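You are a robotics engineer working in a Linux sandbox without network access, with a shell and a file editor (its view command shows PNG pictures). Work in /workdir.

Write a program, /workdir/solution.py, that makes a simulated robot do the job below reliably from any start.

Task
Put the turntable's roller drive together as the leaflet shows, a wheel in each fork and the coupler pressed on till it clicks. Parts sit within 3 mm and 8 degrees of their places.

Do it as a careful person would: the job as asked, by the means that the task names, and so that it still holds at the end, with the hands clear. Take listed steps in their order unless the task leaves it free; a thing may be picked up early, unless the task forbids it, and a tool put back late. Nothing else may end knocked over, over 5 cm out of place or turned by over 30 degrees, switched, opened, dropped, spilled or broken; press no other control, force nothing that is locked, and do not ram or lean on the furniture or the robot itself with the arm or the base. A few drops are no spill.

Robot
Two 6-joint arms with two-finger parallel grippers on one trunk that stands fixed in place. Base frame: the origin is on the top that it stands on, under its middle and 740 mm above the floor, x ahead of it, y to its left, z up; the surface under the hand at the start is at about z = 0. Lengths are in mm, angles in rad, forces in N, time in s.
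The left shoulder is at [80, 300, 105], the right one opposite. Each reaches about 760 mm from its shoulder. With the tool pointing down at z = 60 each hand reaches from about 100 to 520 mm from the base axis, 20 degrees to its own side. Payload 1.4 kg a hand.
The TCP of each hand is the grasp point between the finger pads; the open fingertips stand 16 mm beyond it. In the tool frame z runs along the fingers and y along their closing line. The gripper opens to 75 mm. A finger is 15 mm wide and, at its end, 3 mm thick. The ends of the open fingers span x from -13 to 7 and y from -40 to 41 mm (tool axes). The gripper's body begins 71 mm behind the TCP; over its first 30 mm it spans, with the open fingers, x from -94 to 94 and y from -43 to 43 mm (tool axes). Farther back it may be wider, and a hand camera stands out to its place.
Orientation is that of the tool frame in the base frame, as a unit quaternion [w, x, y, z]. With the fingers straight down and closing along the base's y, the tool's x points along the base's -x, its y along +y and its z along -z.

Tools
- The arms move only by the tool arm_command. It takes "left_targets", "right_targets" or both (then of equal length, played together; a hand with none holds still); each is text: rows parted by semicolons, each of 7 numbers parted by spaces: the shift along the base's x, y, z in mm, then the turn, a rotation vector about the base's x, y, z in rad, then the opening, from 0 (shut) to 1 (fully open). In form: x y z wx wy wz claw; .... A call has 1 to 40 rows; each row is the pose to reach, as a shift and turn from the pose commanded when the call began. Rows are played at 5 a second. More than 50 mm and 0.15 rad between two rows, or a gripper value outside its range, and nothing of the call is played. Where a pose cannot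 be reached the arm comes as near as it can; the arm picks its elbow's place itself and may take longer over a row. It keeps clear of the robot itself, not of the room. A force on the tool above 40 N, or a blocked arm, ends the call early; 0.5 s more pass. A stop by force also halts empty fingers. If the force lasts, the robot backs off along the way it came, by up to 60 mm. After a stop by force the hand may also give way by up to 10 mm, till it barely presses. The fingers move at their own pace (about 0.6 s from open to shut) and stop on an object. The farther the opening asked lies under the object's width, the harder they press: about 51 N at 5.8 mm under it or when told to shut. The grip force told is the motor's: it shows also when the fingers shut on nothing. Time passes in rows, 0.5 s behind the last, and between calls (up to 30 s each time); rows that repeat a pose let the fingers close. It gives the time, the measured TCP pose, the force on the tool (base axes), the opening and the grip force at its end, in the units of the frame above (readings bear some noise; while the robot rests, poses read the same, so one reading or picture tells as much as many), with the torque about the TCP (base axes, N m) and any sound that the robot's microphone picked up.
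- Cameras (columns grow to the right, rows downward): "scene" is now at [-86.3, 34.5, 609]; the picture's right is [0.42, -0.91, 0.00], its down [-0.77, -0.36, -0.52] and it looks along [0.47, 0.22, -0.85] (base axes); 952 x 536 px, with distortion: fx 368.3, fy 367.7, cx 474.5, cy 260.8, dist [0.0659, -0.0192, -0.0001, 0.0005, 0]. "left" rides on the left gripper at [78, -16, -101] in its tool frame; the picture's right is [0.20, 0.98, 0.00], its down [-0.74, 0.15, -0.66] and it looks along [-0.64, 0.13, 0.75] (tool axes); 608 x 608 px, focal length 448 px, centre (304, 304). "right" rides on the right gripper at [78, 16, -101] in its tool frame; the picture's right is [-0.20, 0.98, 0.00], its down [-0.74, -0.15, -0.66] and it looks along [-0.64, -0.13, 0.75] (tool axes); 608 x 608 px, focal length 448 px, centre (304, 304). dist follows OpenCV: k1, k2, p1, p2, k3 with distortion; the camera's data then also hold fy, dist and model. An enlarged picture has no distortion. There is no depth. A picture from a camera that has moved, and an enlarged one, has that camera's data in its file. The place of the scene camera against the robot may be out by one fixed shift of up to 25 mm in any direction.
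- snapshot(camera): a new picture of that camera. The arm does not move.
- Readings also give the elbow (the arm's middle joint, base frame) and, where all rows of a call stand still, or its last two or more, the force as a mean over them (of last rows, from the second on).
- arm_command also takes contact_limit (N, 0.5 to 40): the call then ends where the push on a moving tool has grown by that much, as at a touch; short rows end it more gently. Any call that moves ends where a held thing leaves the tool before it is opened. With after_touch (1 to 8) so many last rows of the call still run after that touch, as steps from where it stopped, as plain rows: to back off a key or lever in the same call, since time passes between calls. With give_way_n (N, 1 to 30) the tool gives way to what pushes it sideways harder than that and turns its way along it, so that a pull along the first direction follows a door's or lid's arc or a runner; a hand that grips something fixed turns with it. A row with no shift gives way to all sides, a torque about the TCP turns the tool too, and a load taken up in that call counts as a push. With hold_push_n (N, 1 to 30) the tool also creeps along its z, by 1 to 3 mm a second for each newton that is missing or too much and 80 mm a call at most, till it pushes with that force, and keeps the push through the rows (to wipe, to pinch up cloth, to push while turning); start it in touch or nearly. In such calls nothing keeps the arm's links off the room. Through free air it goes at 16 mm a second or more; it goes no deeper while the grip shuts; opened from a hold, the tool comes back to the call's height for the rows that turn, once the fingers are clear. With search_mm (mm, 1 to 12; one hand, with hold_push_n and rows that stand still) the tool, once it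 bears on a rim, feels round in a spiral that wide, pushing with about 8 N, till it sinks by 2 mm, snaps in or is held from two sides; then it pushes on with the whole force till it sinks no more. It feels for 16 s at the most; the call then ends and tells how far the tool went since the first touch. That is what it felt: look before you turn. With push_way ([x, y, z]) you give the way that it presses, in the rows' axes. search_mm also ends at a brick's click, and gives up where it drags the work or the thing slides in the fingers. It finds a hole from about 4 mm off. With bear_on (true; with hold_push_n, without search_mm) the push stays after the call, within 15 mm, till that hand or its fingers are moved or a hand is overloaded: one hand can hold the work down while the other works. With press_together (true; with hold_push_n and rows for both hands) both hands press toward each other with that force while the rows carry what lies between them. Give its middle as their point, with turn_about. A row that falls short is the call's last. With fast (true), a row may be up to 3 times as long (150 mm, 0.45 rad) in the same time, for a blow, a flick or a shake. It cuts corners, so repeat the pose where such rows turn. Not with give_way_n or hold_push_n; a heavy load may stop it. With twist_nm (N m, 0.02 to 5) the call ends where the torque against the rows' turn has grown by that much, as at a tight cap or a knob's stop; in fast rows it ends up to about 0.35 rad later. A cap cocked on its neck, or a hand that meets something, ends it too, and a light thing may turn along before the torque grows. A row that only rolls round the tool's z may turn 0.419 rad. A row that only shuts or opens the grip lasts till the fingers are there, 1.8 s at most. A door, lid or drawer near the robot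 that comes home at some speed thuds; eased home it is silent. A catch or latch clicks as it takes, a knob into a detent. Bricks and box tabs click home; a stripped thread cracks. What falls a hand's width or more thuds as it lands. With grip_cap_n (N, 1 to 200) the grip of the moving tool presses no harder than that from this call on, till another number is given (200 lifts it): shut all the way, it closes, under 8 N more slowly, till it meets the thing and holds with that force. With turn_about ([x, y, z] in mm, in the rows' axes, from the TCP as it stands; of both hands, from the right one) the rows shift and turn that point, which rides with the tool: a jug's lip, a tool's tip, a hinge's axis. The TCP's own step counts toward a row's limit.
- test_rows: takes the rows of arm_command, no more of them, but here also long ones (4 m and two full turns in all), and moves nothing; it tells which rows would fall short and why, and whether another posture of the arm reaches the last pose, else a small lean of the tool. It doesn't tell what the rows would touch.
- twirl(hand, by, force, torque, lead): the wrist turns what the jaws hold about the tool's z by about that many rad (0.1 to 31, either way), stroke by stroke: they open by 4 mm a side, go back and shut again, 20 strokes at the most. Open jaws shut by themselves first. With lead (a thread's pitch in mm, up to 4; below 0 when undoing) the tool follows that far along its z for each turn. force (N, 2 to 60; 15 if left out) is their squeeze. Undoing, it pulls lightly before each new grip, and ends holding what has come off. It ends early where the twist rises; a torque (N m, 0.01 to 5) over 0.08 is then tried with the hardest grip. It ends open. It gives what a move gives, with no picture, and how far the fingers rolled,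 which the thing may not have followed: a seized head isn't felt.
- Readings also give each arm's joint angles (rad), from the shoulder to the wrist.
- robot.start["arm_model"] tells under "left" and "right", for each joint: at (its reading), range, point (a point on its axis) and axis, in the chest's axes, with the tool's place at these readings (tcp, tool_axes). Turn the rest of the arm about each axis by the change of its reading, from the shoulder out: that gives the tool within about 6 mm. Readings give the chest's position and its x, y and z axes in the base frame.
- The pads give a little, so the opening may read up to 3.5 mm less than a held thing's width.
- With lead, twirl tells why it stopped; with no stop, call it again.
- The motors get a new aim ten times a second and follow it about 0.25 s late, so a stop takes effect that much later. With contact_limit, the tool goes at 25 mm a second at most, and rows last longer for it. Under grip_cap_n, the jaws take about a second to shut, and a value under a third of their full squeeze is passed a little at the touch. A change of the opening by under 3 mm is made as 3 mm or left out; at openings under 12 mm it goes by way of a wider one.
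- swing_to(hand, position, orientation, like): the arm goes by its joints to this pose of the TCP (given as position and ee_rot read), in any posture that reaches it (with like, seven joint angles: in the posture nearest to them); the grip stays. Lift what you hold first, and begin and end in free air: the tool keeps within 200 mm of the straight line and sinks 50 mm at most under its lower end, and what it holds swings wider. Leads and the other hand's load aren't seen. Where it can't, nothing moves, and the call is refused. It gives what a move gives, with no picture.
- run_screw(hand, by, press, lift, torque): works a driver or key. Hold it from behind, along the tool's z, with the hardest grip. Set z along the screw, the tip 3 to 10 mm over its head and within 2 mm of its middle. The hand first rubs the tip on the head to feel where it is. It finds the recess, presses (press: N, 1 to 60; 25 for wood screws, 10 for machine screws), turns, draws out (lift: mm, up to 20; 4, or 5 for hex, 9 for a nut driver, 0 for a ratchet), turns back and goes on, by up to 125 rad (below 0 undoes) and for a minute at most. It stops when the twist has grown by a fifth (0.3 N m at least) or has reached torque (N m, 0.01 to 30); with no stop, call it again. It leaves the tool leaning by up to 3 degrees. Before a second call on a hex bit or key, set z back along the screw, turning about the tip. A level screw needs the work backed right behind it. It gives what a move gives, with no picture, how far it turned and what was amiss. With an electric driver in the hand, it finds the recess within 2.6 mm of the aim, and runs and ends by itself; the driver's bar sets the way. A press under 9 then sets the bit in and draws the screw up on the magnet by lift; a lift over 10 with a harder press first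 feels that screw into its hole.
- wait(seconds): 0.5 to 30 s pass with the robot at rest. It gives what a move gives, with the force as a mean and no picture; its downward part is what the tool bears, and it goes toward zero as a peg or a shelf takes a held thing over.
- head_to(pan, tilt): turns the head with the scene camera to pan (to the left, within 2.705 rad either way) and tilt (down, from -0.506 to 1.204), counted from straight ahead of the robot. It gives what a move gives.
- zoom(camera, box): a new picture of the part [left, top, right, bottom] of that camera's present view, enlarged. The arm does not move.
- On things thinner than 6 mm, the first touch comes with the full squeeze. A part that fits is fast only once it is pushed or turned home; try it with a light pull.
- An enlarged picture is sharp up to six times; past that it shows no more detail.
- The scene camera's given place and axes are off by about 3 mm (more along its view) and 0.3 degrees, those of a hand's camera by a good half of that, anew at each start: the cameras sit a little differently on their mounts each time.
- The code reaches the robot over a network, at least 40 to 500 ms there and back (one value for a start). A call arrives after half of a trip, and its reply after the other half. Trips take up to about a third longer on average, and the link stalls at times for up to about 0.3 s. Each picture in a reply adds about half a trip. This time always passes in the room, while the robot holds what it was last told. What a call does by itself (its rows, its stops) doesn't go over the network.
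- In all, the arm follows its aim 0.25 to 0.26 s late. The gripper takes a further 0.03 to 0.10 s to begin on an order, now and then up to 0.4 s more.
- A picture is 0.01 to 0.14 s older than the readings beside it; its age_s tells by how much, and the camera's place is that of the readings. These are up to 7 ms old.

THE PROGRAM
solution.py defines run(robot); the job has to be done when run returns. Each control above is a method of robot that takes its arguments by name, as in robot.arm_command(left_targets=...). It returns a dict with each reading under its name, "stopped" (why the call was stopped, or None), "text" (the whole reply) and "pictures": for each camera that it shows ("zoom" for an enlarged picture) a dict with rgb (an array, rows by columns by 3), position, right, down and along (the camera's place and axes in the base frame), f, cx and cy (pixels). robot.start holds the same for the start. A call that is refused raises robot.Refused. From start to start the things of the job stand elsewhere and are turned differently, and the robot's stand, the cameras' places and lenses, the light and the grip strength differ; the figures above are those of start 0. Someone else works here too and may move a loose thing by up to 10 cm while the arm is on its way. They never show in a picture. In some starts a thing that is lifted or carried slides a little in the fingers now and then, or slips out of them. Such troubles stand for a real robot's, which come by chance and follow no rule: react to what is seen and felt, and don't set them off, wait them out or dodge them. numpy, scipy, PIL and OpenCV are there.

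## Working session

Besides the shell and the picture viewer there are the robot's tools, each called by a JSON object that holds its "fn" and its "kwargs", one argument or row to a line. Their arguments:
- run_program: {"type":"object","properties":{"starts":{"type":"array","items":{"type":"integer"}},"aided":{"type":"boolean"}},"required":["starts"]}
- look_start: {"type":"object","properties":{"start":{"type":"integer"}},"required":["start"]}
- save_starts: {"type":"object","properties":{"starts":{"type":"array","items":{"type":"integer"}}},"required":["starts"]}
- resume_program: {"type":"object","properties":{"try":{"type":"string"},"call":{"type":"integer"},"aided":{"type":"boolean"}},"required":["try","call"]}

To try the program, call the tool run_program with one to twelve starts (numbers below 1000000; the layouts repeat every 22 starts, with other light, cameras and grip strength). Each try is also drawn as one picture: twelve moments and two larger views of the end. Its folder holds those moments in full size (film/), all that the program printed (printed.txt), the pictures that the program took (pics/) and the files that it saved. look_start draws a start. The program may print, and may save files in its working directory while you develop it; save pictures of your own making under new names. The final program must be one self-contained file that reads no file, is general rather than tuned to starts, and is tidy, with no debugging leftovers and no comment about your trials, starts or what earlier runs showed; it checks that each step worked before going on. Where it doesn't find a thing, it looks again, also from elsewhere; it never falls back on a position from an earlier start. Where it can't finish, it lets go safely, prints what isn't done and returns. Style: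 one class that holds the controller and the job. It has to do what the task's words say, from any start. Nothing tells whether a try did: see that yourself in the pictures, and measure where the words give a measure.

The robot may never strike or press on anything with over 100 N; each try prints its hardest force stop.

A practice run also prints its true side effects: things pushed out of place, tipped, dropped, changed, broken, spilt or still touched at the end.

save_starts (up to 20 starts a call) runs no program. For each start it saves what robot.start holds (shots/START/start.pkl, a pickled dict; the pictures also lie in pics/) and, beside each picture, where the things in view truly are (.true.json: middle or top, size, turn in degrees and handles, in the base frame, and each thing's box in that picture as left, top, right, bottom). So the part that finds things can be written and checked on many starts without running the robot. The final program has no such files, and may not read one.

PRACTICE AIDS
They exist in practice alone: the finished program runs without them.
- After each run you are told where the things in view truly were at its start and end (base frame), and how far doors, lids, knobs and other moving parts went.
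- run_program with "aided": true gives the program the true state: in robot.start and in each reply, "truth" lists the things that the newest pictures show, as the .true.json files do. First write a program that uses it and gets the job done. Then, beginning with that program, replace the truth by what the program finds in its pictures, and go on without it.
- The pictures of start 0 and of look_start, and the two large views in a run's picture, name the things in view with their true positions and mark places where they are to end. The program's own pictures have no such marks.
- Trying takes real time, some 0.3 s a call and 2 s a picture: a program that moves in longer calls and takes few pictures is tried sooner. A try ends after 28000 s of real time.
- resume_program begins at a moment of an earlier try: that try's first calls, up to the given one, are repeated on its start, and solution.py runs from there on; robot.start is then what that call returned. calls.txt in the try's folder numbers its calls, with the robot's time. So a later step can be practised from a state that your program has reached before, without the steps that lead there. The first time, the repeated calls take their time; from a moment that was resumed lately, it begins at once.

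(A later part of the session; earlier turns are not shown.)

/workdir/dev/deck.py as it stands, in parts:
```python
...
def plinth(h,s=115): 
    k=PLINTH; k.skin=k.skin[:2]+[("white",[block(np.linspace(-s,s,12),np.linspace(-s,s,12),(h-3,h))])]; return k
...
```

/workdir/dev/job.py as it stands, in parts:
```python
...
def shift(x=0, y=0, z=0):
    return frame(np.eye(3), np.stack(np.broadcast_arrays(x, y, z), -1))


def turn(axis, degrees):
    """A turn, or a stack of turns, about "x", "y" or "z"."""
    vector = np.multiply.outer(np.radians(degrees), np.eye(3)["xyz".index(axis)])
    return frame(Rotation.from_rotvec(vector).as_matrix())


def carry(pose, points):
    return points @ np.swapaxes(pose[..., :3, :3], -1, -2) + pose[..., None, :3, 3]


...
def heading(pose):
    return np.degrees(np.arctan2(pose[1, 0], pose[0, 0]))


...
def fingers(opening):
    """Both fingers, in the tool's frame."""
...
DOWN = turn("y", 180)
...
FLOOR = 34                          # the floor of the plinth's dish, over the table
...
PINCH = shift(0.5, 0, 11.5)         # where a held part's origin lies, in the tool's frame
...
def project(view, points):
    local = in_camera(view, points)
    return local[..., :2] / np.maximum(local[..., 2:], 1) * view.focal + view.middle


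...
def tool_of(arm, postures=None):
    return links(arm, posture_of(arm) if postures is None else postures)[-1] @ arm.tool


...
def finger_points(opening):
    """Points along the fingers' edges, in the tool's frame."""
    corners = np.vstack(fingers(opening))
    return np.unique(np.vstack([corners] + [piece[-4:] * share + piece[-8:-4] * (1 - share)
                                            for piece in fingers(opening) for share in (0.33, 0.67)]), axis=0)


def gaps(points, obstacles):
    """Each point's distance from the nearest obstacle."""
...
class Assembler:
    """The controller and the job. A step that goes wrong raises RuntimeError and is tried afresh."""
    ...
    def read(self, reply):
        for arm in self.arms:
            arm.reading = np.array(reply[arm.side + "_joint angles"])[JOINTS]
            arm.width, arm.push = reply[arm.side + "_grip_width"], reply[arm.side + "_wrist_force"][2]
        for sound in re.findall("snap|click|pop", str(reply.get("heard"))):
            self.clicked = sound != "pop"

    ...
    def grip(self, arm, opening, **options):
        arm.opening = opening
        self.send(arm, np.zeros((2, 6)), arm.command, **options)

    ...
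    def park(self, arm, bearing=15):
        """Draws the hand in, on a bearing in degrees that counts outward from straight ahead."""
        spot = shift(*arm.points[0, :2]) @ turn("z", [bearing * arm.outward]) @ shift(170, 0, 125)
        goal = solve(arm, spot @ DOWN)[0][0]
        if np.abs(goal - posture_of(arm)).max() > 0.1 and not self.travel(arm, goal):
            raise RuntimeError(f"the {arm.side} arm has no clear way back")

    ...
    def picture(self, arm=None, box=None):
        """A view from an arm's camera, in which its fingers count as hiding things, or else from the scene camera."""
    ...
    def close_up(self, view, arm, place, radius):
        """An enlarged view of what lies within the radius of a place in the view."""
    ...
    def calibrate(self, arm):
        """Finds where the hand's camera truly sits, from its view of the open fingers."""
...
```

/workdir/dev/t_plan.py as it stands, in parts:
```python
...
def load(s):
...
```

```bash
cd /workdir && sed -n 228,236p runs/046_start2223/calls.txt; for s in 111 2223 7701 6601 2201 4401; do echo "=== $s"; awk '/bother left (3|4|5|6|7|8|9|1[0-9])[0-9]/{p=1} /set_down left/{p=0} p' runs/046_start$s/log.txt | grep -E "visit|TROUBLE|grip left 0|held|follow l \[12" | cut -c1-170; done
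cat > solution.py <<'E'
import numpy as np, cv2, json
def run(robot):
    print({k: v for k, v in robot.start.items() if k.startswith('left') and k not in ('pictures',)})
    robot.head_to(pan=1.0, tilt=1.1)
    p = robot.snapshot(camera='scene')['pictures']['scene']
    def px(P):
        d = np.array(P) - p['position']; return np.array([d @ p['right'], d @ p['down']]) / (d @ p['along']) * p['f'] + (p['cx'], p['cy'])
    u = px((110, 350, 100)); print(u)
    for h in (110, 60):
        robot.zoom(camera='scene', box=[int(u[0] - h * 1.77), int(u[1] - h), int(u[0] + h * 1.77), int(u[1] + h)])
    robot.snapshot(camera='left')
    robot.snapshot(camera='right')
E
```

```text
228 254.7 s test_rows
229 255.1 s test_rows
230 257.1 s arm_command
231 257.2 s zoom
232 258.5 s arm_command
233 258.6 s zoom
234 259.7 s arm_command
235 261.3 s arm_command
236 261.4 s snapshot
=== 111
[225 327s]    follow l [125.68 400.8   62.65] err [-0.52  0.25 -1.14] dq [-5.  5.  2. -4. -1. -3.] F [-1.0, 0.2, 0.6] w 35.0
[225 327s]    visit left lean 21 q [-0.68 -0.19  2.28  1.28  1.86  0.34]
[234 334s]    follow l [122.84 398.58  65.43] err [-1.52  0.06  0.22] dq [-3. -6.  4. -0.  3. -3.] F [0.4, -0.8, 1.3] w 35.0
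[234 334s]    visit left lean 25 q [-0.72 -0.07  2.22  1.35  1.83  0.33]
[236 336s]    follow l [121.62 395.74  36.13] err [-1.57 -1.97 -0.56] dq [-1. -1.  7.  1. -2.  4.] F [-0.5, -0.4, 0.9] w 35.0
[238 338s]    follow l [122.01 396.34  22.63] err [-1.58 -1.35  8.1 ] dq [  1. -21. -13.  39.   1.   0.] F [0.9, 2.4, 11.5] w 34.7
[238 338s] !! TROUBLE in descend something is in the way of the left hand
[239 340s]    follow l [120.53 395.31  72.19] err [-1.48 -1.03 -0.44] dq [-2. -9.  9. -2. -0.  0.] F [0.6, 0.1, -0.7] w 35.0
[244 347s]    follow l [123.58 398.03  64.21] err [-0.15  0.26  0.65] dq [-5.  3. -4.  3. -2. -3.] F [-0.4, 0.5, 1.2] w 35.0
[244 347s]    visit left lean 20 q [-0.69 -0.35  2.34  1.27  1.9   0.57]
[248 350s]    follow l [124.15 399.27  63.5 ] err [-0.65  0.01 -0.4 ] dq [3. 4. 1. 0. 4. 0.] F [-1.1, -0.3, -0.4] w 35.0
[248 350s]    visit left lean 20 q [-0.69 -0.34  2.34  1.26  1.91  0.57]
[250 352s]    follow l [126.17 399.47  35.83] err [ 1.44  0.55 -0.14] dq [ 1.  6. -4. -2. -2.  3.] F [-0.4, 0.2, 1.2] w 35.0
[252 354s]    follow l [125.53 400.01  13.03] err [ 0.64  1.29 -0.75] dq [-4.  9. -2. -6.  0. -2.] F [0.2, -0.7, 0.4] w 35.0
[254 356s] grip left 0 -> 22.4 22.3
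[255 358s]    follow l [123.36 397.64  54.81] err [-1.26 -1.69  0.11] dq [ 3. -9.  5.  5.  0.  5.] F [1.0, -0.4, -1.3] w 22.4
[256 358s]    held [ 2.12  0.1  12.6 ] [-0.05 -0.41 15.06] skew 30.1
=== 2223
[221 252s]    follow l [125.88 399.8   61.76] err [-0.28 -0.88  0.44] dq [ 3. -8.  4.  1.  1.  3.] F [-0.7, 1.4, 1.3] w 35.0
[221 252s]    visit left lean 18 q [-0.83 -0.12  2.24  1.3   1.71  0.15]
[230 257s]    follow l [123.62 398.69  64.77] err [-0.16  0.33  0.08] dq [-5. -2. -0. -1. -3. -7.] F [0.2, 0.5, 1.5] w 35.0
[230 257s]    visit left lean 25 q [-0.72 -0.07  2.23  1.34  1.83  0.32]
[232 258s]    follow l [123.43 398.04  36.56] err [-0.47 -0.34 -0.34] dq [-2. -3.  3. -2. -1. -1.] F [0.0, -0.1, 0.7] w 35.0
[234 260s]    follow l [123.59 398.33  23.26] err [-0.21 -0.14  8.8 ] dq [ -2. -22. -19.  40.  -2.  -2.] F [0.3, 0.8, 14.3] w 34.6
[234 260s] !! TROUBLE in descend something is in the way of the left hand
[235 261s]    follow l [123.59 397.51  73.74] err [-0.   -0.82  0.49] dq [ 4. -4.  1.  2. -0.  4.] F [-0.4, 0.3, -1.6] w 35.0
[243 268s]    follow l [123.77 398.69  63.82] err [0.11 0.79 0.26] dq [-4.  1. -2. -1. -0. -6.] F [0.7, 0.8, 1.3] w 35.0
[243 268s]    visit left lean 20 q [-0.69 -0.35  2.34  1.26  1.9   0.55]
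[247 271s]    follow l [123.55 399.65  64.28] err [-1.13  0.09  0.46] dq [-1. -3.  1.  3.  3. -2.] F [-1.1, -0.3, -2.1] w 35.0
[247 271s]    visit left lean 20 q [-0.69 -0.35  2.34  1.26  1.91  0.55]
[249 272s]    follow l [124.27 398.25  36.04] err [ 0.04 -0.43 -0.17] dq [ 2. -3.  2. -1. -1.  1.] F [-0.1, 0.5, 0.4] w 35.0
[251 273s]    follow l [123.66 398.14  14.6 ] err [-1.13 -0.36  0.81] dq [-2. -2. -1.  6.  1. -1.] F [0.5, 0.2, 1.1] w 35.0
[253 275s] grip left 0 -> 22.2 21.6
[254 277s]    follow l [123.26 396.61  55.39] err [-0.07 -0.99  0.54] dq [ 5. -5.  1.  4.  0.  5.] F [-0.2, 0.7, -0.9] w 22.2
[255 277s]    held [ 0.09  0.11 13.02] [-0.02 -0.19 13.93] skew 27.9
=== 7701
[226 318s]    follow l [125.25 401.08  63.49] err [ 0.08  0.09 -0.62] dq [ 1.  1.  2. -3.  0. -3.] F [-0.9, -0.6, 0.9] w 35.0
[226 318s]    visit left lean 25 q [-0.71 -0.07  2.22  1.33  1.84  0.32]
[234 326s]    follow l [123.48 397.92  62.25] err [-0.8   0.38  0.34] dq [ 0. -0. -1.  2.  5.  1.] F [-0.1, 0.6, 0.1] w 35.0
[234 326s]    visit left lean 12 q [-0.9  -0.27  2.3   1.27  1.71  0.33]
[236 328s]    follow l [123.52 398.51  34.08] err [-0.61  0.52  0.28] dq [-4.  4. -3.  2.  2. -0.] F [-0.2, -0.4, 0.9] w 35.0
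[238 330s]    follow l [123.53 398.79  12.01] err [-0.16  0.25  0.56] dq [ 1.  0. -2.  3.  2. -0.] F [-0.4, 0.1, 0.9] w 35.0
[240 332s] grip left 0 -> 22.6 21.5
[241 334s]    follow l [121.93 395.5   51.47] err [ 0.07 -0.5  -0.77] dq [ 0. -2.  4. -3. -2.  0.] F [1.8, 1.1, -1.3] w 22.6
[242 334s]    held [-1.35  0.1  10.08] [-1.06 -8.31 14.45] skew 30.1
=== 6601
[217 257s]    follow l [127.43 400.06  61.11] err [ 0.34 -0.1  -0.23] dq [ 3.  0.  1. -1.  1.  3.] F [-0.7, -0.6, 0.7] w 35.1
[217 257s]    visit left lean 18 q [-0.83 -0.11  2.23  1.3   1.71  0.16]
[221 260s]    follow l [125.07 397.81  62.15] err [ 0.72 -0.96  0.27] dq [ 3.  1. -1.  3. -4.  2.] F [0.5, 0.9, -0.3] w 35.1
[221 260s]    visit left lean 18 q [-0.84 -0.11  2.23  1.31  1.7   0.16]
[223 262s]    follow l [123.92 398.73  33.8 ] err [-0.26  0.71 -0.06] dq [-2.  2. -1. -1.  2. -3.] F [-1.0, -0.1, 0.5] w 35.1
[226 265s] !! TROUBLE in follow the left arm was stopped: out of reach
[228 267s]    follow l [124.99 399.26  69.56] err [ 0.43 -0.51  0.7 ] dq [ 3. -6. -0.  2.  0.  7.] F [0.7, -0.4, -0.9] w 35.1
[238 275s]    follow l [123.24 398.76  61.13] err [-0.74  0.14  0.09] dq [ 1. -6.  3. -1.  3. -7.] F [1.8, -0.3, 0.5] w 35.1
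[238 275s]    visit left lean 11 q [-0.91 -0.28  2.31  1.25  1.71  0.32]
[244 278s]    follow l [124.55 399.04  60.94] err [-0.04 -1.01 -0.3 ] dq [ 1.  3.  1.  2. -3.  0.] F [-1.2, -1.2, -1.1] w 35.1
[244 278s]    visit left lean 11 q [-0.92 -0.27  2.3   1.25  1.7   0.32]
[246 280s]    follow l [124.53 398.69  33.01] err [ 0.05 -0.44 -0.4 ] dq [ 3. -3.  3. -2.  1.  3.] F [0.0, 1.3, 0.7] w 35.1
[248 281s]    follow l [124.16 398.99  11.54] err [-0.14 -0.11  0.42] dq [-4. -6.  1.  1. -2. -0.] F [0.0, -0.3, 1.0] w 35.1
[250 283s] grip left 0 -> 22.6 21.7
[251 285s]    follow l [122.61 396.48  52.13] err [-0.61 -1.38 -0.01] dq [ 2. -6.  5.  2.  0.  3.] F [0.1, -0.4, -2.9] w 22.6
[252 285s]    held [-0.58  0.08 10.18] [-1.07 -8.16 14.89] skew 30.9
[314 370s]    visit left lean 44 q [0.78 0.1  2.01 0.81 2.32 1.27]
[318 373s]    visit left lean 44 q [0.75 0.1  2.01 0.8  2.31 1.23]
[327 382s] grip left 0 -> 20.7 21.9
[329 383s]    held [-0.85  0.   12.17] [  24.85   -0.07 -177.96] skew 15.9
[331 391s]    visit left lean 16 q [-0.26  0.09  1.88  1.33  1.35  0.93]
[333 391s]    held [-1.16  0.08 12.65] [  24.13   -0.07 -178.03] skew 15.5
[336 393s]    held [-1.18  0.1  12.66] [  24.16   -0.05 -178.11] skew 15.5
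[341 398s]    held [-1.17  0.1  12.66] [  24.14   -0.04 -178.16] skew 15.4
[345 402s]    held [-1.17  0.1  12.67] [  24.12   -0.04 -178.17] skew 15.4
[359 426s]    visit left lean 2 q [0.52 0.62 1.21 1.27 1.6  0.68]
[363 429s]    visit left lean 1 q [0.52 0.65 1.17 1.3  1.58 0.64]
[374 441s] grip left 0 -> 32.6 41.2
[376 443s]    held [ 1.42  0.07 11.4 ] [ -0.21  -0.14 -49.74] skew 0.2
[378 449s]    visit left lean 0 q [-0.17  0.16  1.68  1.31  1.57 -0.35]
[380 449s]    held [ 1.46  0.04 11.36] [ -0.1   -0.22 -49.49] skew 0.2
[383 451s]    held [ 1.36  0.05 11.51] [  0.08  -0.15 -49.34] skew 0.2
[388 456s]    held [ 1.33  0.04 11.56] [  0.21  -0.19 -49.32] skew 0.3
[404 481s]    visit left lean 0 q [-0.21  0.5   1.23  1.42  1.57 -0.05]
[408 488s]    visit left lean 0 q [-0.36 -0.04  1.9   1.29  1.57 -1.24]
[412 496s]    visit left lean 0 q [-0.12 -0.07  1.92  1.28  1.57  1.09]
=== 2201
[262 283s]    follow l [126.17 399.44  61.08] err [ 0.12 -0.47 -0.27] dq [ 6. -1.  2. -1.  2.  1.] F [-1.1, -0.4, 0.5] w 34.6
[262 283s]    visit left lean 18 q [-0.83 -0.11  2.24  1.3   1.71  0.15]
[266 285s]    follow l [125.45 398.1   62.31] err [ 1.2   0.05 -0.08] dq [ 1. -2. -0. -3. -4.  1.] F [0.8, -0.4, 0.2] w 34.6
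[266 285s]    visit left lean 18 q [-0.84 -0.12  2.24  1.31  1.71  0.16]
[268 286s]    follow l [123.22 397.86  34.41] err [-1.17  0.22  0.08] dq [-3. -5.  3. -1.  3. -2.] F [-1.0, -0.7, 1.3] w 34.6
[271 289s] !! TROUBLE in follow the left arm was stopped: out of reach
[273 291s]    follow l [123.09 395.81  68.82] err [-0.86 -1.49  0.08] dq [  2. -11.   7.  -0.   0.   3.] F [0.1, 0.6, -1.1] w 34.6
[283 298s]    follow l [124.75 397.35  64.25] err [ 0.8  -0.56  0.13] dq [ 1. -1. -1.  1. -6. -2.] F [-0.1, 0.5, -0.7] w 34.6
[283 298s]    visit left lean 25 q [-0.72 -0.07  2.22  1.34  1.83  0.33]
[287 300s]    follow l [125.32 397.78  64.01] err [ 1.15  0.27 -0.01] dq [ 2.  2. -3. -1. -2. -2.] F [1.4, 0.9, 0.7] w 34.6
[287 300s]    visit left lean 22 q [-0.67 -0.19  2.28  1.3   1.86  0.34]
[289 302s]    follow l [123.69 397.8   36.06] err [-0.27 -0.19 -0.13] dq [-3. -1.  1. -0. -2. -2.] F [0.3, -0.4, 0.5] w 34.6
[292 304s] !! TROUBLE in follow the left arm was stopped: out of reach
[294 307s]    follow l [123.1  397.32  68.53] err [-0.24 -1.18 -0.06] dq [ 3. -2.  2.  2. -2.  2.] F [-0.2, -0.3, -1.8] w 34.6
[300 312s]    follow l [121.96 398.7   61.26] err [-1.66  0.5   0.2 ] dq [-4. -8.  3. -1.  6. -4.] F [1.0, 0.6, 0.4] w 34.6
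[300 312s]    visit left lean 11 q [-0.92 -0.28  2.31  1.26  1.71  0.33]
[304 314s]    follow l [124.21 399.    60.92] err [-0.32  0.5  -0.12] dq [-1.  2. -0. -1.  2. -0.] F [-0.4, 0.3, 0.4] w 34.6
[304 314s]    visit left lean 11 q [-0.92 -0.28  2.3   1.25  1.71  0.33]
[306 315s]    follow l [125.34 398.83  33.78] err [0.18 0.65 0.45] dq [-0.  0. -2.  1.  1. -2.] F [-1.1, 0.6, 1.4] w 34.6
[308 316s]    follow l [123.73 400.34  11.19] err [-1.1   1.82 -0.05] dq [-10.   2.  -2.  -3.   3. -10.] F [0.9, -0.1, 0.1] w 34.6
[312 322s] grip left 0 -> 22.5 21.2
[313 323s]    follow l [124.49 397.31  54.11] err [-0.23 -0.57  0.9 ] dq [ 0. -8.  1.  3.  0.  4.] F [0.3, -0.9, -1.4] w 22.5
[314 323s]    held [-0.12  0.1  11.05] [-1.04 -7.96 14.83] skew 30.7
=== 4401
[225 272s]    visit left lean 13 q [-0.84 -0.08  2.1   0.93  1.69  1.19]
[230 272s] !! TROUBLE in pick the wheel is no longer where it was seen
[261 305s]    follow l [124.08 385.35 118.21] err [-0.43 -1.15 -0.29] dq [  3. -14.   7.  -2.   1.   7.] F [0.5, 1.5, 0.9] w 34.8
[261 305s]    visit left lean 0 q [-0.89 -0.48  2.17  1.44  1.57 -0.1 ]
[269 311s]    follow l [127.25 400.84  61.83] err [-1.47 -1.63  0.53] dq [  0. -11.   7.   3.   1.   2.] F [-0.2, 0.4, 0.5] w 34.8
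[269 311s]    visit left lean 18 q [-0.83 -0.12  2.23  1.3   1.71  0.15]
[273 313s]    follow l [122.66 396.48  62.54] err [-1.62 -2.21  0.27] dq [ 1.  1.  3.  7. -1.  1.] F [1.4, 0.8, 0.1] w 34.8
[273 313s]    visit left lean 18 q [-0.84 -0.11  2.24  1.32  1.71  0.15]
[275 314s]    follow l [123.66 396.86  33.31] err [-0.09 -1.4  -0.55] dq [ 7. -7.  7. -3.  1.  4.] F [0.8, 0.6, 1.3] w 34.8
[278 317s] !! TROUBLE in follow the left arm was stopped: out of reach
[280 320s]    follow l [123.67 395.96  70.06] err [-0.32 -1.12  0.91] dq [ 3. -7.  1.  4.  0.  4.] F [-0.1, 0.4, -1.8] w 34.8
[286 325s]    follow l [124.93 397.5   63.23] err [ 0.5  -0.79 -0.58] dq [-2.  0.  1. -2. -7. -3.] F [-0.7, 0.5, 1.3] w 34.8
[286 325s]    visit left lean 21 q [-0.67 -0.2   2.28  1.29  1.86  0.34]
[290 327s]    follow l [123.08 396.51  63.78] err [-2.05 -1.71 -0.48] dq [ 2. -1.  7.  3.  1.  1.] F [-1.7, -0.6, -1.0] w 34.8
[290 327s]    visit left lean 22 q [-0.67 -0.19  2.28  1.3   1.86  0.34]
[292 328s]    follow l [123.36 396.92  36.56] err [-1.11 -1.    0.41] dq [ 1. -3.  2.  4. -1. -5.] F [0.2, -0.1, 1.3] w 34.8
[295 331s] !! TROUBLE in follow the left arm was stopped: out of reach
[297 334s]    follow l [122.89 396.1   73.05] err [ 0.23 -1.41  0.33] dq [ 7. -5.  2.  2. -2.  3.] F [0.8, -0.1, -0.4] w 34.8
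[304 338s]    follow l [125.4  398.96  60.35] err [ 0.43  0.6  -1.04] dq [-3.  4.  1. -5. -2. -0.] F [-0.9, -0.3, 0.0] w 34.8
[304 338s]    visit left lean 18 q [-0.85 -0.1   2.23  1.3   1.7   0.16]
[308 341s]    follow l [124.4  398.01  61.04] err [-0.47 -0.38 -0.31] dq [ 3. -0.  3. -1.  3.  2.] F [0.7, 2.1, -0.1] w 34.8
[308 341s]    visit left lean 18 q [-0.84 -0.11  2.24  1.3   1.71  0.16]
[310 342s]    follow l [123.15 396.14  32.95] err [-1.7  -2.36 -0.63] dq [ 0. -9. 11. -1. -2.  0.] F [-0.8, -0.2, 0.0] w 34.8
[313 344s] !! TROUBLE in follow the left arm was stopped: out of reach
[315 347s]    follow l [122.84 395.64  76.54] err [-0.93 -1.17  0.7 ] dq [  0. -11.   4.   2.   0.   2.] F [-0.8, 0.0, -1.0] w 34.8
[321 352s]    follow l [124.95 397.8   63.66] err [-0.11 -0.82 -0.14] dq [ 2. -5.  3. -0. -2. -1.] F [0.9, 0.9, 0.4] w 34.8
[321 352s]    visit left lean 21 q [-0.67 -0.2   2.28  1.29  1.86  0.35]
[325 354s]    follow l [123.92 396.9   64.51] err [-0.79 -1.17  0.41] dq [ 2. -3.  2.  4. -1.  2.] F [-1.2, -0.9, 0.3] w 34.8
[325 354s]    visit left lean 22 q [-0.67 -0.19  2.28  1.3   1.86  0.35]
[327 356s]    follow l [125.01 398.08  36.29] err [-0.24 -0.24  0.1 ] dq [-1. -0.  0.  1. -1.  0.] F [-0.5, -0.3, 0.2] w 34.8
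[330 358s] !! TROUBLE in follow the left arm was stopped: out of reach
[332 361s]    follow l [123.91 397.12  69.2 ] err [-0.65 -1.7  -0.22] dq [ 4. -6.  5.  1. -2.  3.] F [0.1, 0.2, -1.4] w 34.8
[337 365s]    follow l [125.12 400.02  60.61] err [ 0.09  1.09 -0.42] dq [ 1. -1.  1. -5.  5.  1.] F [0.4, 0.7, 0.8] w 34.8
[337 365s]    visit left lean 11 q [-0.91 -0.27  2.3   1.25  1.71  0.34]
[341 368s]    follow l [124.45 398.58  61.01] err [-0.41 -0.8  -0.01] dq [ 4. -3.  2.  2.  2.  3.] F [1.3, 0.7, 0.4] w 34.8
[341 368s]    visit left lean 11 q [-0.91 -0.28  2.31  1.25  1.71  0.34]
[343 369s]    follow l [123.82 398.44  33.14] err [-0.91 -0.4  -0.16] dq [-0. -4.  4. -0.  2. -0.] F [0.0, 0.3, 0.5] w 34.8
[345 370s]    follow l [123.66 398.74  11.01] err [-1.09 -0.61  0.12] dq [ 0. -3.  3.  2.  2. -2.] F [-1.1, -0.3, 0.9] w 34.8
[347 372s] grip left 0 -> 22.5 21.7
[348 373s]    follow l [121.18 396.    53.06] err [-1.5  -1.91  1.03] dq [  2. -14.   5.   7.   2.   2.] F [-1.1, -0.9, -1.0] w 22.5
[349 373s]    held [-0.83  0.    9.35] [-1.01 -8.04 14.3 ] skew 29.7
```

{"fn": "resume_program", "kwargs": {
  "try": "046_start2223",
  "call": 234
}}

```text
start 2223: the program ran to its end; ended at 262 s after 6 calls; force stops 0; side effects: tt pan is still touched; picture: runs/047_start2223/film.png
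truly, at the start (base frame, mm): turntable plinth middle [323.0, 360.0, 30.0], turned -80.0 degrees; roller guide middle [353.0, 619.0, 8.0], turned 25.0 degrees; turntable wheel middle [308.0, 21.0, 11.0], turned 44.0 degrees; turntable wheel middle [206.0, 163.0, 11.0], turned -41.0 degrees; drive coupler middle [394.0, 78.0, 9.0], turned 179.0 degrees; wheel rest middle [232.0, 15.0, 4.0], turned -90.0 degrees
truly, at the end (base frame, mm): turntable plinth middle [323.0, 360.0, 30.0], turned -80.0 degrees; roller guide middle [338.0, 364.0, 42.0], turned -78.0 degrees; turntable wheel middle [401.0, 377.0, 45.0], turned -168.0 degrees; turntable wheel middle [123.0, 394.0, 11.0], turned -124.0 degrees; turntable wheel middle [268.0, 420.0, 45.0], turned -48.0 degrees; drive coupler middle [394.0, 78.0, 9.0], turned 179.0 degrees; wheel rest middle [232.0, 15.0, 4.0], turned -90.0 degrees
{'left_position': [127.9, 392.9, 34.3], 'left_ee_rot': [-0.204, -0.463, 0.86, 0.074], 'left_wrist_force': [-0.4, -0.3, 14.8], 'left_ft_torque': [0.43, -1.02, 0.06], 'left_grip_width': 34.6, 'left_gripper_force': 0.1, 'left_joint angles': [-0.721, 0.003, 0.0, 2.337, 1.175, 1.801, 0.312], 'left_elbow': [75.9, 314.0, 368.9], "left joints allow a turn about the tool's z of": [0.0, -1.396]}
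[495.79103352 206.79933319]
```

```bash
cd /workdir && ls runs/047_start2223/pics runs/047_start2223/film | head -40; python - <<'E'
import cv2, glob, numpy as np
fs = sorted(f for f in glob.glob('runs/047_start2223/pics/*.png'))
print(fs)
ims=[cv2.imread(f) for f in fs if 'zoom' in f][-2:]
cv2.imwrite('dev/a.png', np.vstack([cv2.resize(i,(1100,int(1100*i.shape[0]/i.shape[1]))) for i in ims]))
E
```

```text
runs/047_start2223/film:
00_0s.png
01_18s.png
02_36s.png
03_56s.png
04_80s.png
05_99s.png
06_127s.png
07_151s.png
08_183s.png
09_203s.png
10_245s.png
11_262s.png

runs/047_start2223/pics:
266_scene.json
266_scene.png
267_zoom.json
267_zoom.png
268_zoom.json
268_zoom.png
269_left.json
269_left.png
270_right.json
270_right.png
['runs/047_start2223/pics/266_scene.png', 'runs/047_start2223/pics/267_zoom.png', 'runs/047_start2223/pics/268_zoom.png', 'runs/047_start2223/pics/269_left.png', 'runs/047_start2223/pics/270_right.png']
```

View /workdir/dev/a.png

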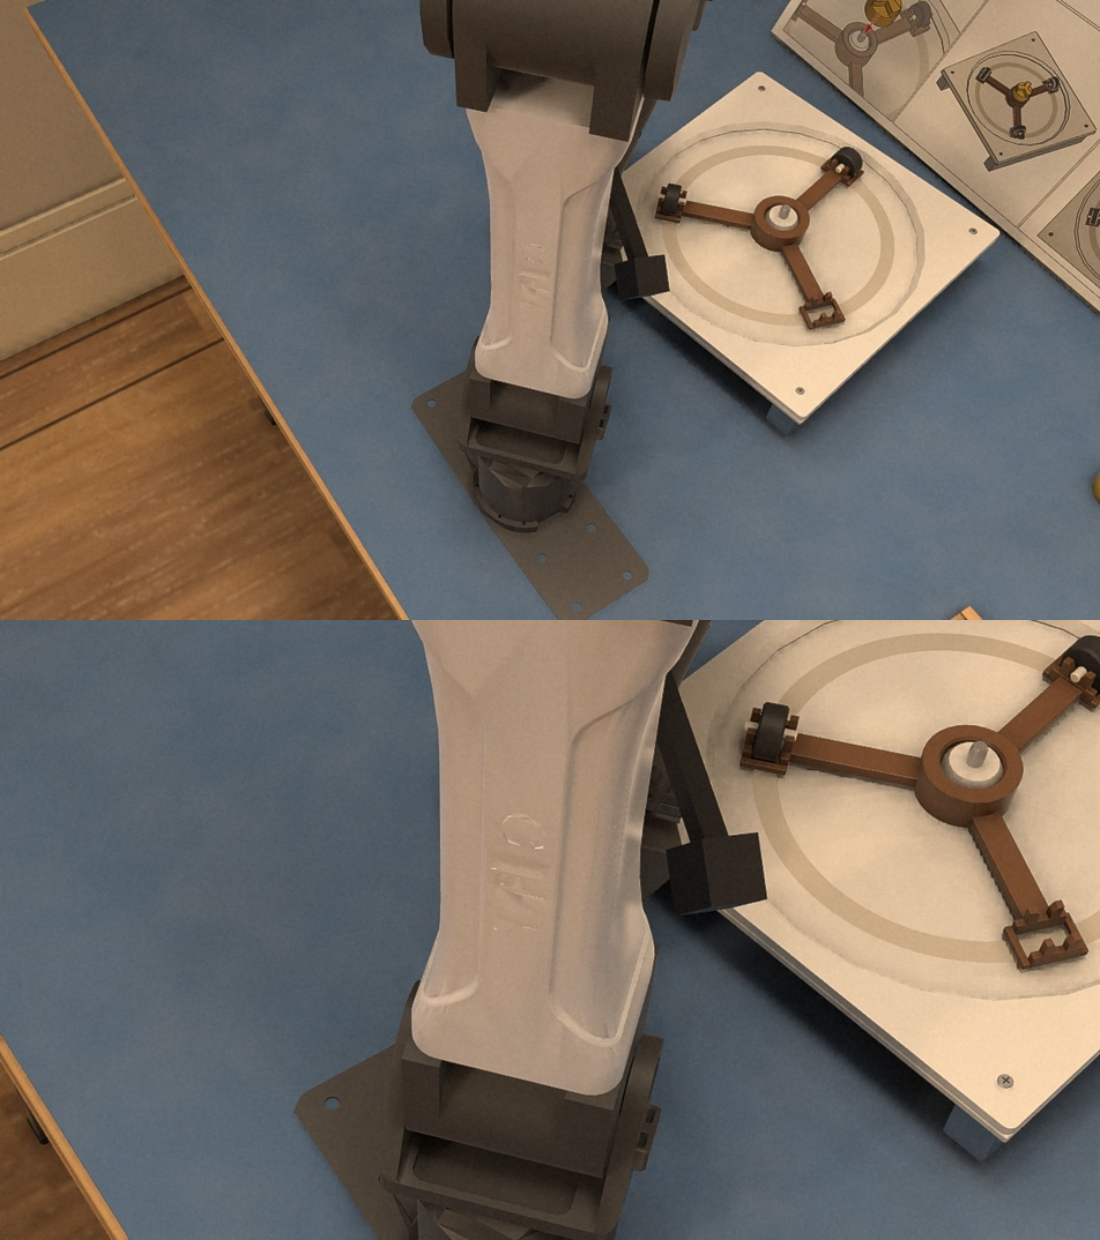

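View /workdir/runs/047_start2223/film.png

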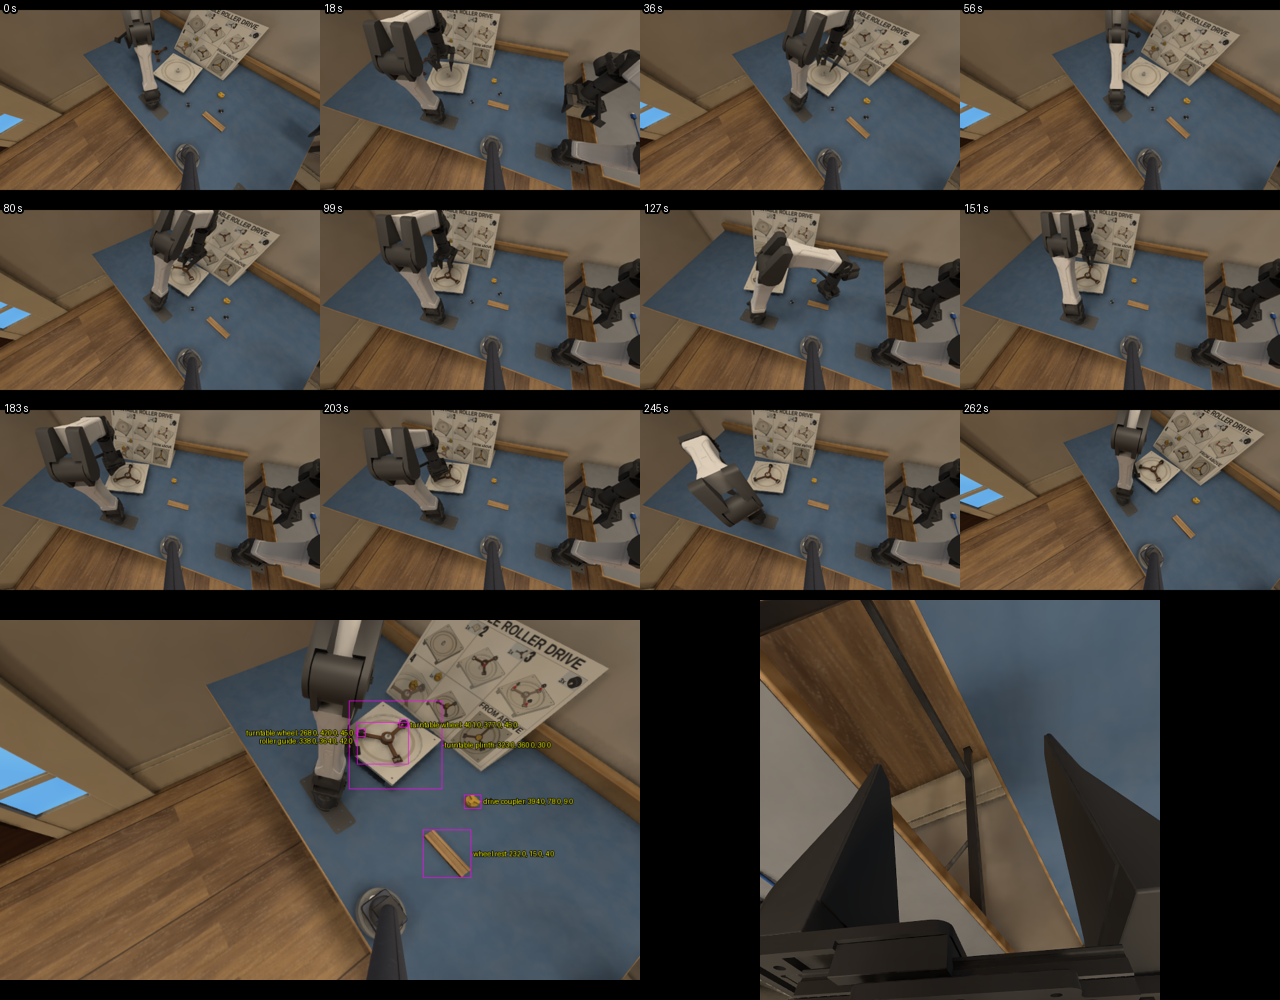

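```bash
cd /workdir && . dev/env && cat > dev/t_touch.py <<'E'
import pickle, numpy as np
from job import *
np.set_printoptions(precision=1, suppress=True, linewidth=200)
for run, call in (('046_start2223', 233), ('046_start111', 237)):
    C = pickle.load(open(f'runs/{run}/cams.pkl', 'rb'))[call]
    tool, width, _ = C['arms']['left']; plinth = C['plinth']
    print(run, 'plinth', plinth[:3, 3], heading(plinth))
    tool = shift(z=23.0 - (tool @ PINCH)[2, 3]) @ tool      # where it stalled
    for name, top in (('model', FLOOR), ('true', FLOOR + 4.8)):
        base = shift(*plinth[:2, 3]) @ turn('z', heading(plinth))
        tips = finger_points(35)
        for dz in (0, -8.5):
            g = gaps(carry(shift(z=dz) @ tool, tips), [(base, (115, 115, top), 0)])
            print(name, dz, 'finger gap %.1f' % g.min(), tips[g.argmin()], end=' ; ')
            hand = np.array([(x, y, -86) for x in (-72, -44, -16) for y in (-24, 24)], float)
            g = gaps(carry(shift(z=dz) @ tool, hand), [(base, (115, 115, top), 0)]) - 26
            print('body gap %.1f' % g.min(), hand[g.argmin()])
    p = np.r_[tool[:2, 3] + (69, 29), 38.8]
    print('contact in tool', carry(inv(tool), p[None]), 'in plinth', carry(inv(plinth), p[None]))
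    edge = carry(plinth, np.c_[np.full(9, -115), np.linspace(75, 115, 9), np.full(9, 4.8)])
    print(carry(inv(tool), edge))
E
python dev/t_touch.py
```

```text
046_start2223 plinth [325.7 362.9  34.1] 8.202402421686253
model 0 finger gap 18.8 [-60.  -20.6 -45. ] ; body gap 24.7 [-72. -24. -86.]
model -8.5 finger gap 11.0 [-60.  -20.6 -45. ] ; body gap 16.2 [-72. -24. -86.]
true 0 finger gap 14.3 [-60.  -20.6 -45. ] ; body gap 19.9 [-72. -24. -86.]
true -8.5 finger gap 7.5 [-60.  -20.6 -45. ] ; body gap 11.4 [-72. -24. -86.]
contact in tool [[-56.3 -35.  -35.1]] in plinth [[-117.6   82.5    4.7]]
[[-52.1 -41.6 -36.6]
 [-55.9 -38.4 -36.4]
 [-59.7 -35.1 -36.2]
 [-63.5 -31.9 -36.1]
 [-67.3 -28.6 -35.9]
 [-71.1 -25.4 -35.7]
 [-74.9 -22.1 -35.6]
 [-78.7 -18.9 -35.4]
 [-82.5 -15.6 -35.2]]
046_start111 plinth [325.8 364.3  34.1] 8.897173887603094
model 0 finger gap 18.8 [-60.  -20.6 -45. ] ; body gap 23.7 [-72. -24. -86.]
model -8.5 finger gap 11.6 [-60.  -20.6 -45. ] ; body gap 15.2 [-72. -24. -86.]
true 0 finger gap 14.5 [-60.  -20.6 -45. ] ; body gap 18.9 [-72. -24. -86.]
true -8.5 finger gap 8.7 [-60.  -20.6 -45. ] ; body gap 10.4 [-72. -24. -86.]
contact in tool [[-54.9 -36.4 -36. ]] in plinth [[-119.    80.8    4.7]]
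[[-52.7 -42.8 -37.9]
 [-56.6 -39.6 -37.8]
 [-60.4 -36.4 -37.7]
 [-64.2 -33.2 -37.6]
 [-68.1 -30.  -37.5]
 [-71.9 -26.8 -37.4]
 [-75.8 -23.6 -37.3]
 [-79.6 -20.4 -37.2]
 [-83.4 -17.1 -37.1]]
```

```bash
cd /workdir && cat dev/job.py > solution.py && cat >> solution.py <<'E'


def run(robot):
    import pickle
    job = Assembler(robot)
    arm = job.arms[0]
    for a in job.arms:
        job.park(a, np.degrees(-a.reading[0]))
    job.calibrate(arm)
    job.grip(arm, 35)
    robot.head_to(pan=0.2, tilt=0.9)
    out = []
    for n, (roll, tilt) in enumerate(((0, 0), (60, 0), (-60, 0), (-110, 0), (110, 0), (0, -60), (60, -60), (-60, -60), (110, -60), (-110, -60))):
        goal = shift(230 if not tilt else 300, 130, 130 if not tilt else 250) @ turn("z", -45) @ turn("y", tilt) @ turn("z", roll) @ DOWN
        try:
            r = robot.swing_to(hand="left", position=goal[:3, 3].tolist(), orientation=np.roll(Rotation.from_matrix(goal[:3, :3]).as_quat(), 1).tolist())
        except robot.Refused as e:
            print(n, e); continue
        job.read(r)
        view = job.picture()
        close = job.close_up(view, None, carry(tool_of(arm), np.array([[-25., 0, -40]]))[0], 90)
        out.append((close.rgb.astype(np.uint8), close.camera, close.focal, close.middle, tool_of(arm), arm.width))
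    pickle.dump(out, open("views.pkl", "wb"))
E
```

```text
(no output)
```

{"fn": "run_program", "kwargs": {
  "starts": [0],
  "aided": true
}}

```text
start 0: the program ran to its end; ended at 33 s after 40 calls; force stops 0; side effects: none; picture: runs/048_start0/film.png
truly, at the start (base frame, mm): turntable plinth middle [242.0, 268.0, 30.0], turned 91.0 degrees; roller guide middle [229.0, 569.0, 8.0], turned -133.0 degrees; turntable wheel middle [317.0, 15.0, 11.0], turned -171.0 degrees; turntable wheel middle [315.0, 70.0, 11.0], turned 103.0 degrees; turntable wheel middle [104.0, 40.0, 11.0], turned -72.0 degrees; drive coupler middle [-15.0, 126.0, 9.0], turned 73.0 degrees; leaflet middle [514.0, 340.0, 133.0], turned -100.0 degrees; wheel rest middle [182.0, -35.0, 4.0], turned -90.0 degrees
truly, at the end (base frame, mm): turntable plinth middle [242.0, 268.0, 30.0], turned 91.0 degrees; roller guide middle [229.0, 569.0, 8.0], turned -133.0 degrees; turntable wheel middle [317.0, 15.0, 11.0], turned -171.0 degrees; turntable wheel middle [315.0, 70.0, 11.0], turned 103.0 degrees; turntable wheel middle [104.0, 40.0, 11.0], turned -72.0 degrees; drive coupler middle [-15.0, 126.0, 9.0], turned 73.0 degrees; wheel rest middle [182.0, -35.0, 4.0], turned -90.0 degrees; leaflet middle [514.0, 340.0, 133.0], turned -100.0 degrees
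```

```bash
cd /workdir && . dev/env && cat runs/048_start0/printed.txt; cat > dev/t_fv.py <<'E'
import pickle, numpy as np, cv2
from job import *
V = pickle.load(open('runs/048_start0/views.pkl', 'rb'))
ims = []
for rgb, cam, f, mid, tool, w in V:
    im = np.ascontiguousarray(np.clip((rgb[..., ::-1] / 255.) ** .5 * 300, 0, 255).astype('uint8'))
    h, W = im.shape[:2]
    im = im[:, W // 2 - 300: W // 2 + 300]
    ims.append(cv2.resize(im, (480, 429)))
while len(ims) % 4: ims.append(ims[0] * 0)
cv2.imwrite('dev/a.png', np.vstack([np.hstack(ims[i:i + 4]) for i in range(0, len(ims), 4)]))
E
python dev/t_fv.py
```

```text
(no output)
```

View /workdir/dev/a.png

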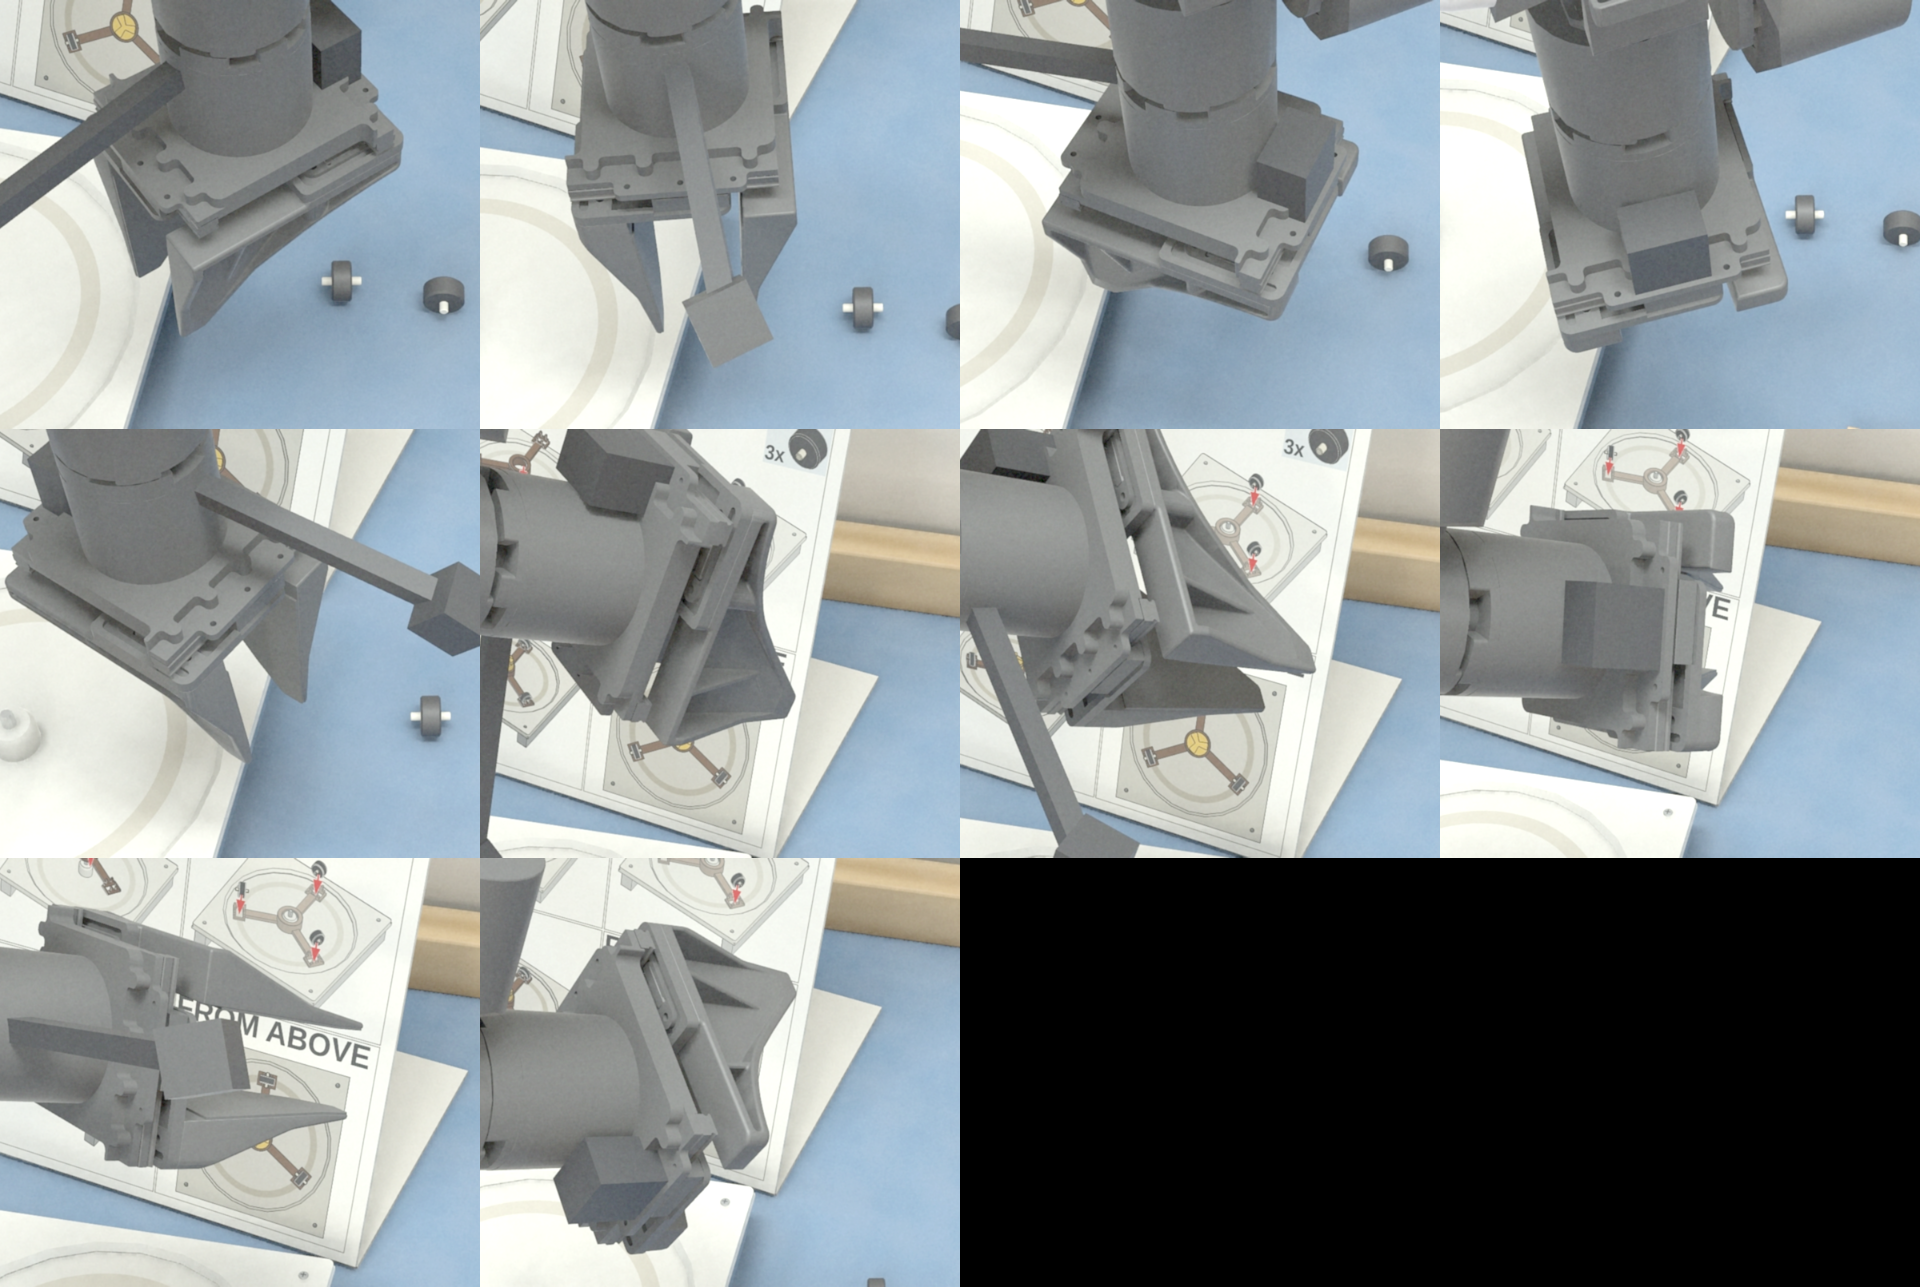

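```bash
cd /workdir && . dev/env && cat > dev/t_fv2.py <<'E'
import pickle, numpy as np, cv2, sys
from job import *
V = pickle.load(open('runs/048_start0/views.pkl', 'rb'))
ims = []
for n in (5, 6, 9, 0):
    rgb, cam, f, mid, tool, w = V[n]
    view = Record(camera=cam, focal=f, middle=mid)
    S = 1.7
    im = np.ascontiguousarray(np.clip((rgb[..., ::-1] / 255.) ** .9 * 330, 0, 255).astype('uint8'))
    im = cv2.resize(im, None, fx=S, fy=S, interpolation=cv2.INTER_CUBIC)
    for solid in fingers(w):
        u = project(view, carry(tool, solid)) * S
        for k in range(0, len(u), 4):
            cv2.polylines(im, [np.int32(u[k:k + 4])], True, (0, 255, 0), 1, cv2.LINE_AA)
        for k in range(4):
            cv2.polylines(im, [np.int32(u[k::4])], False, (0, 255, 255), 1, cv2.LINE_AA)
    h, W = im.shape[:2]
    ims.append(im[:, W // 2 - 480: W // 2 + 480])
    print(n, (inv(tool) @ cam)[:3, 3].round(0), f, im.shape)
cv2.imwrite('dev/a.png', np.vstack([np.hstack(ims[:2]), np.hstack(ims[2:])]))
E
python dev/t_fv2.py
```

```text
5 [-224. -340. -347.] 1464.3 (913, 1618, 3)
6 [ 178. -366. -347.] 1519.2 (913, 1618, 3)
9 [-250.  328. -340.] 1479.7 (913, 1618, 3)
0 [ 129. -297. -488.] 1662.2 (913, 1618, 3)
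```

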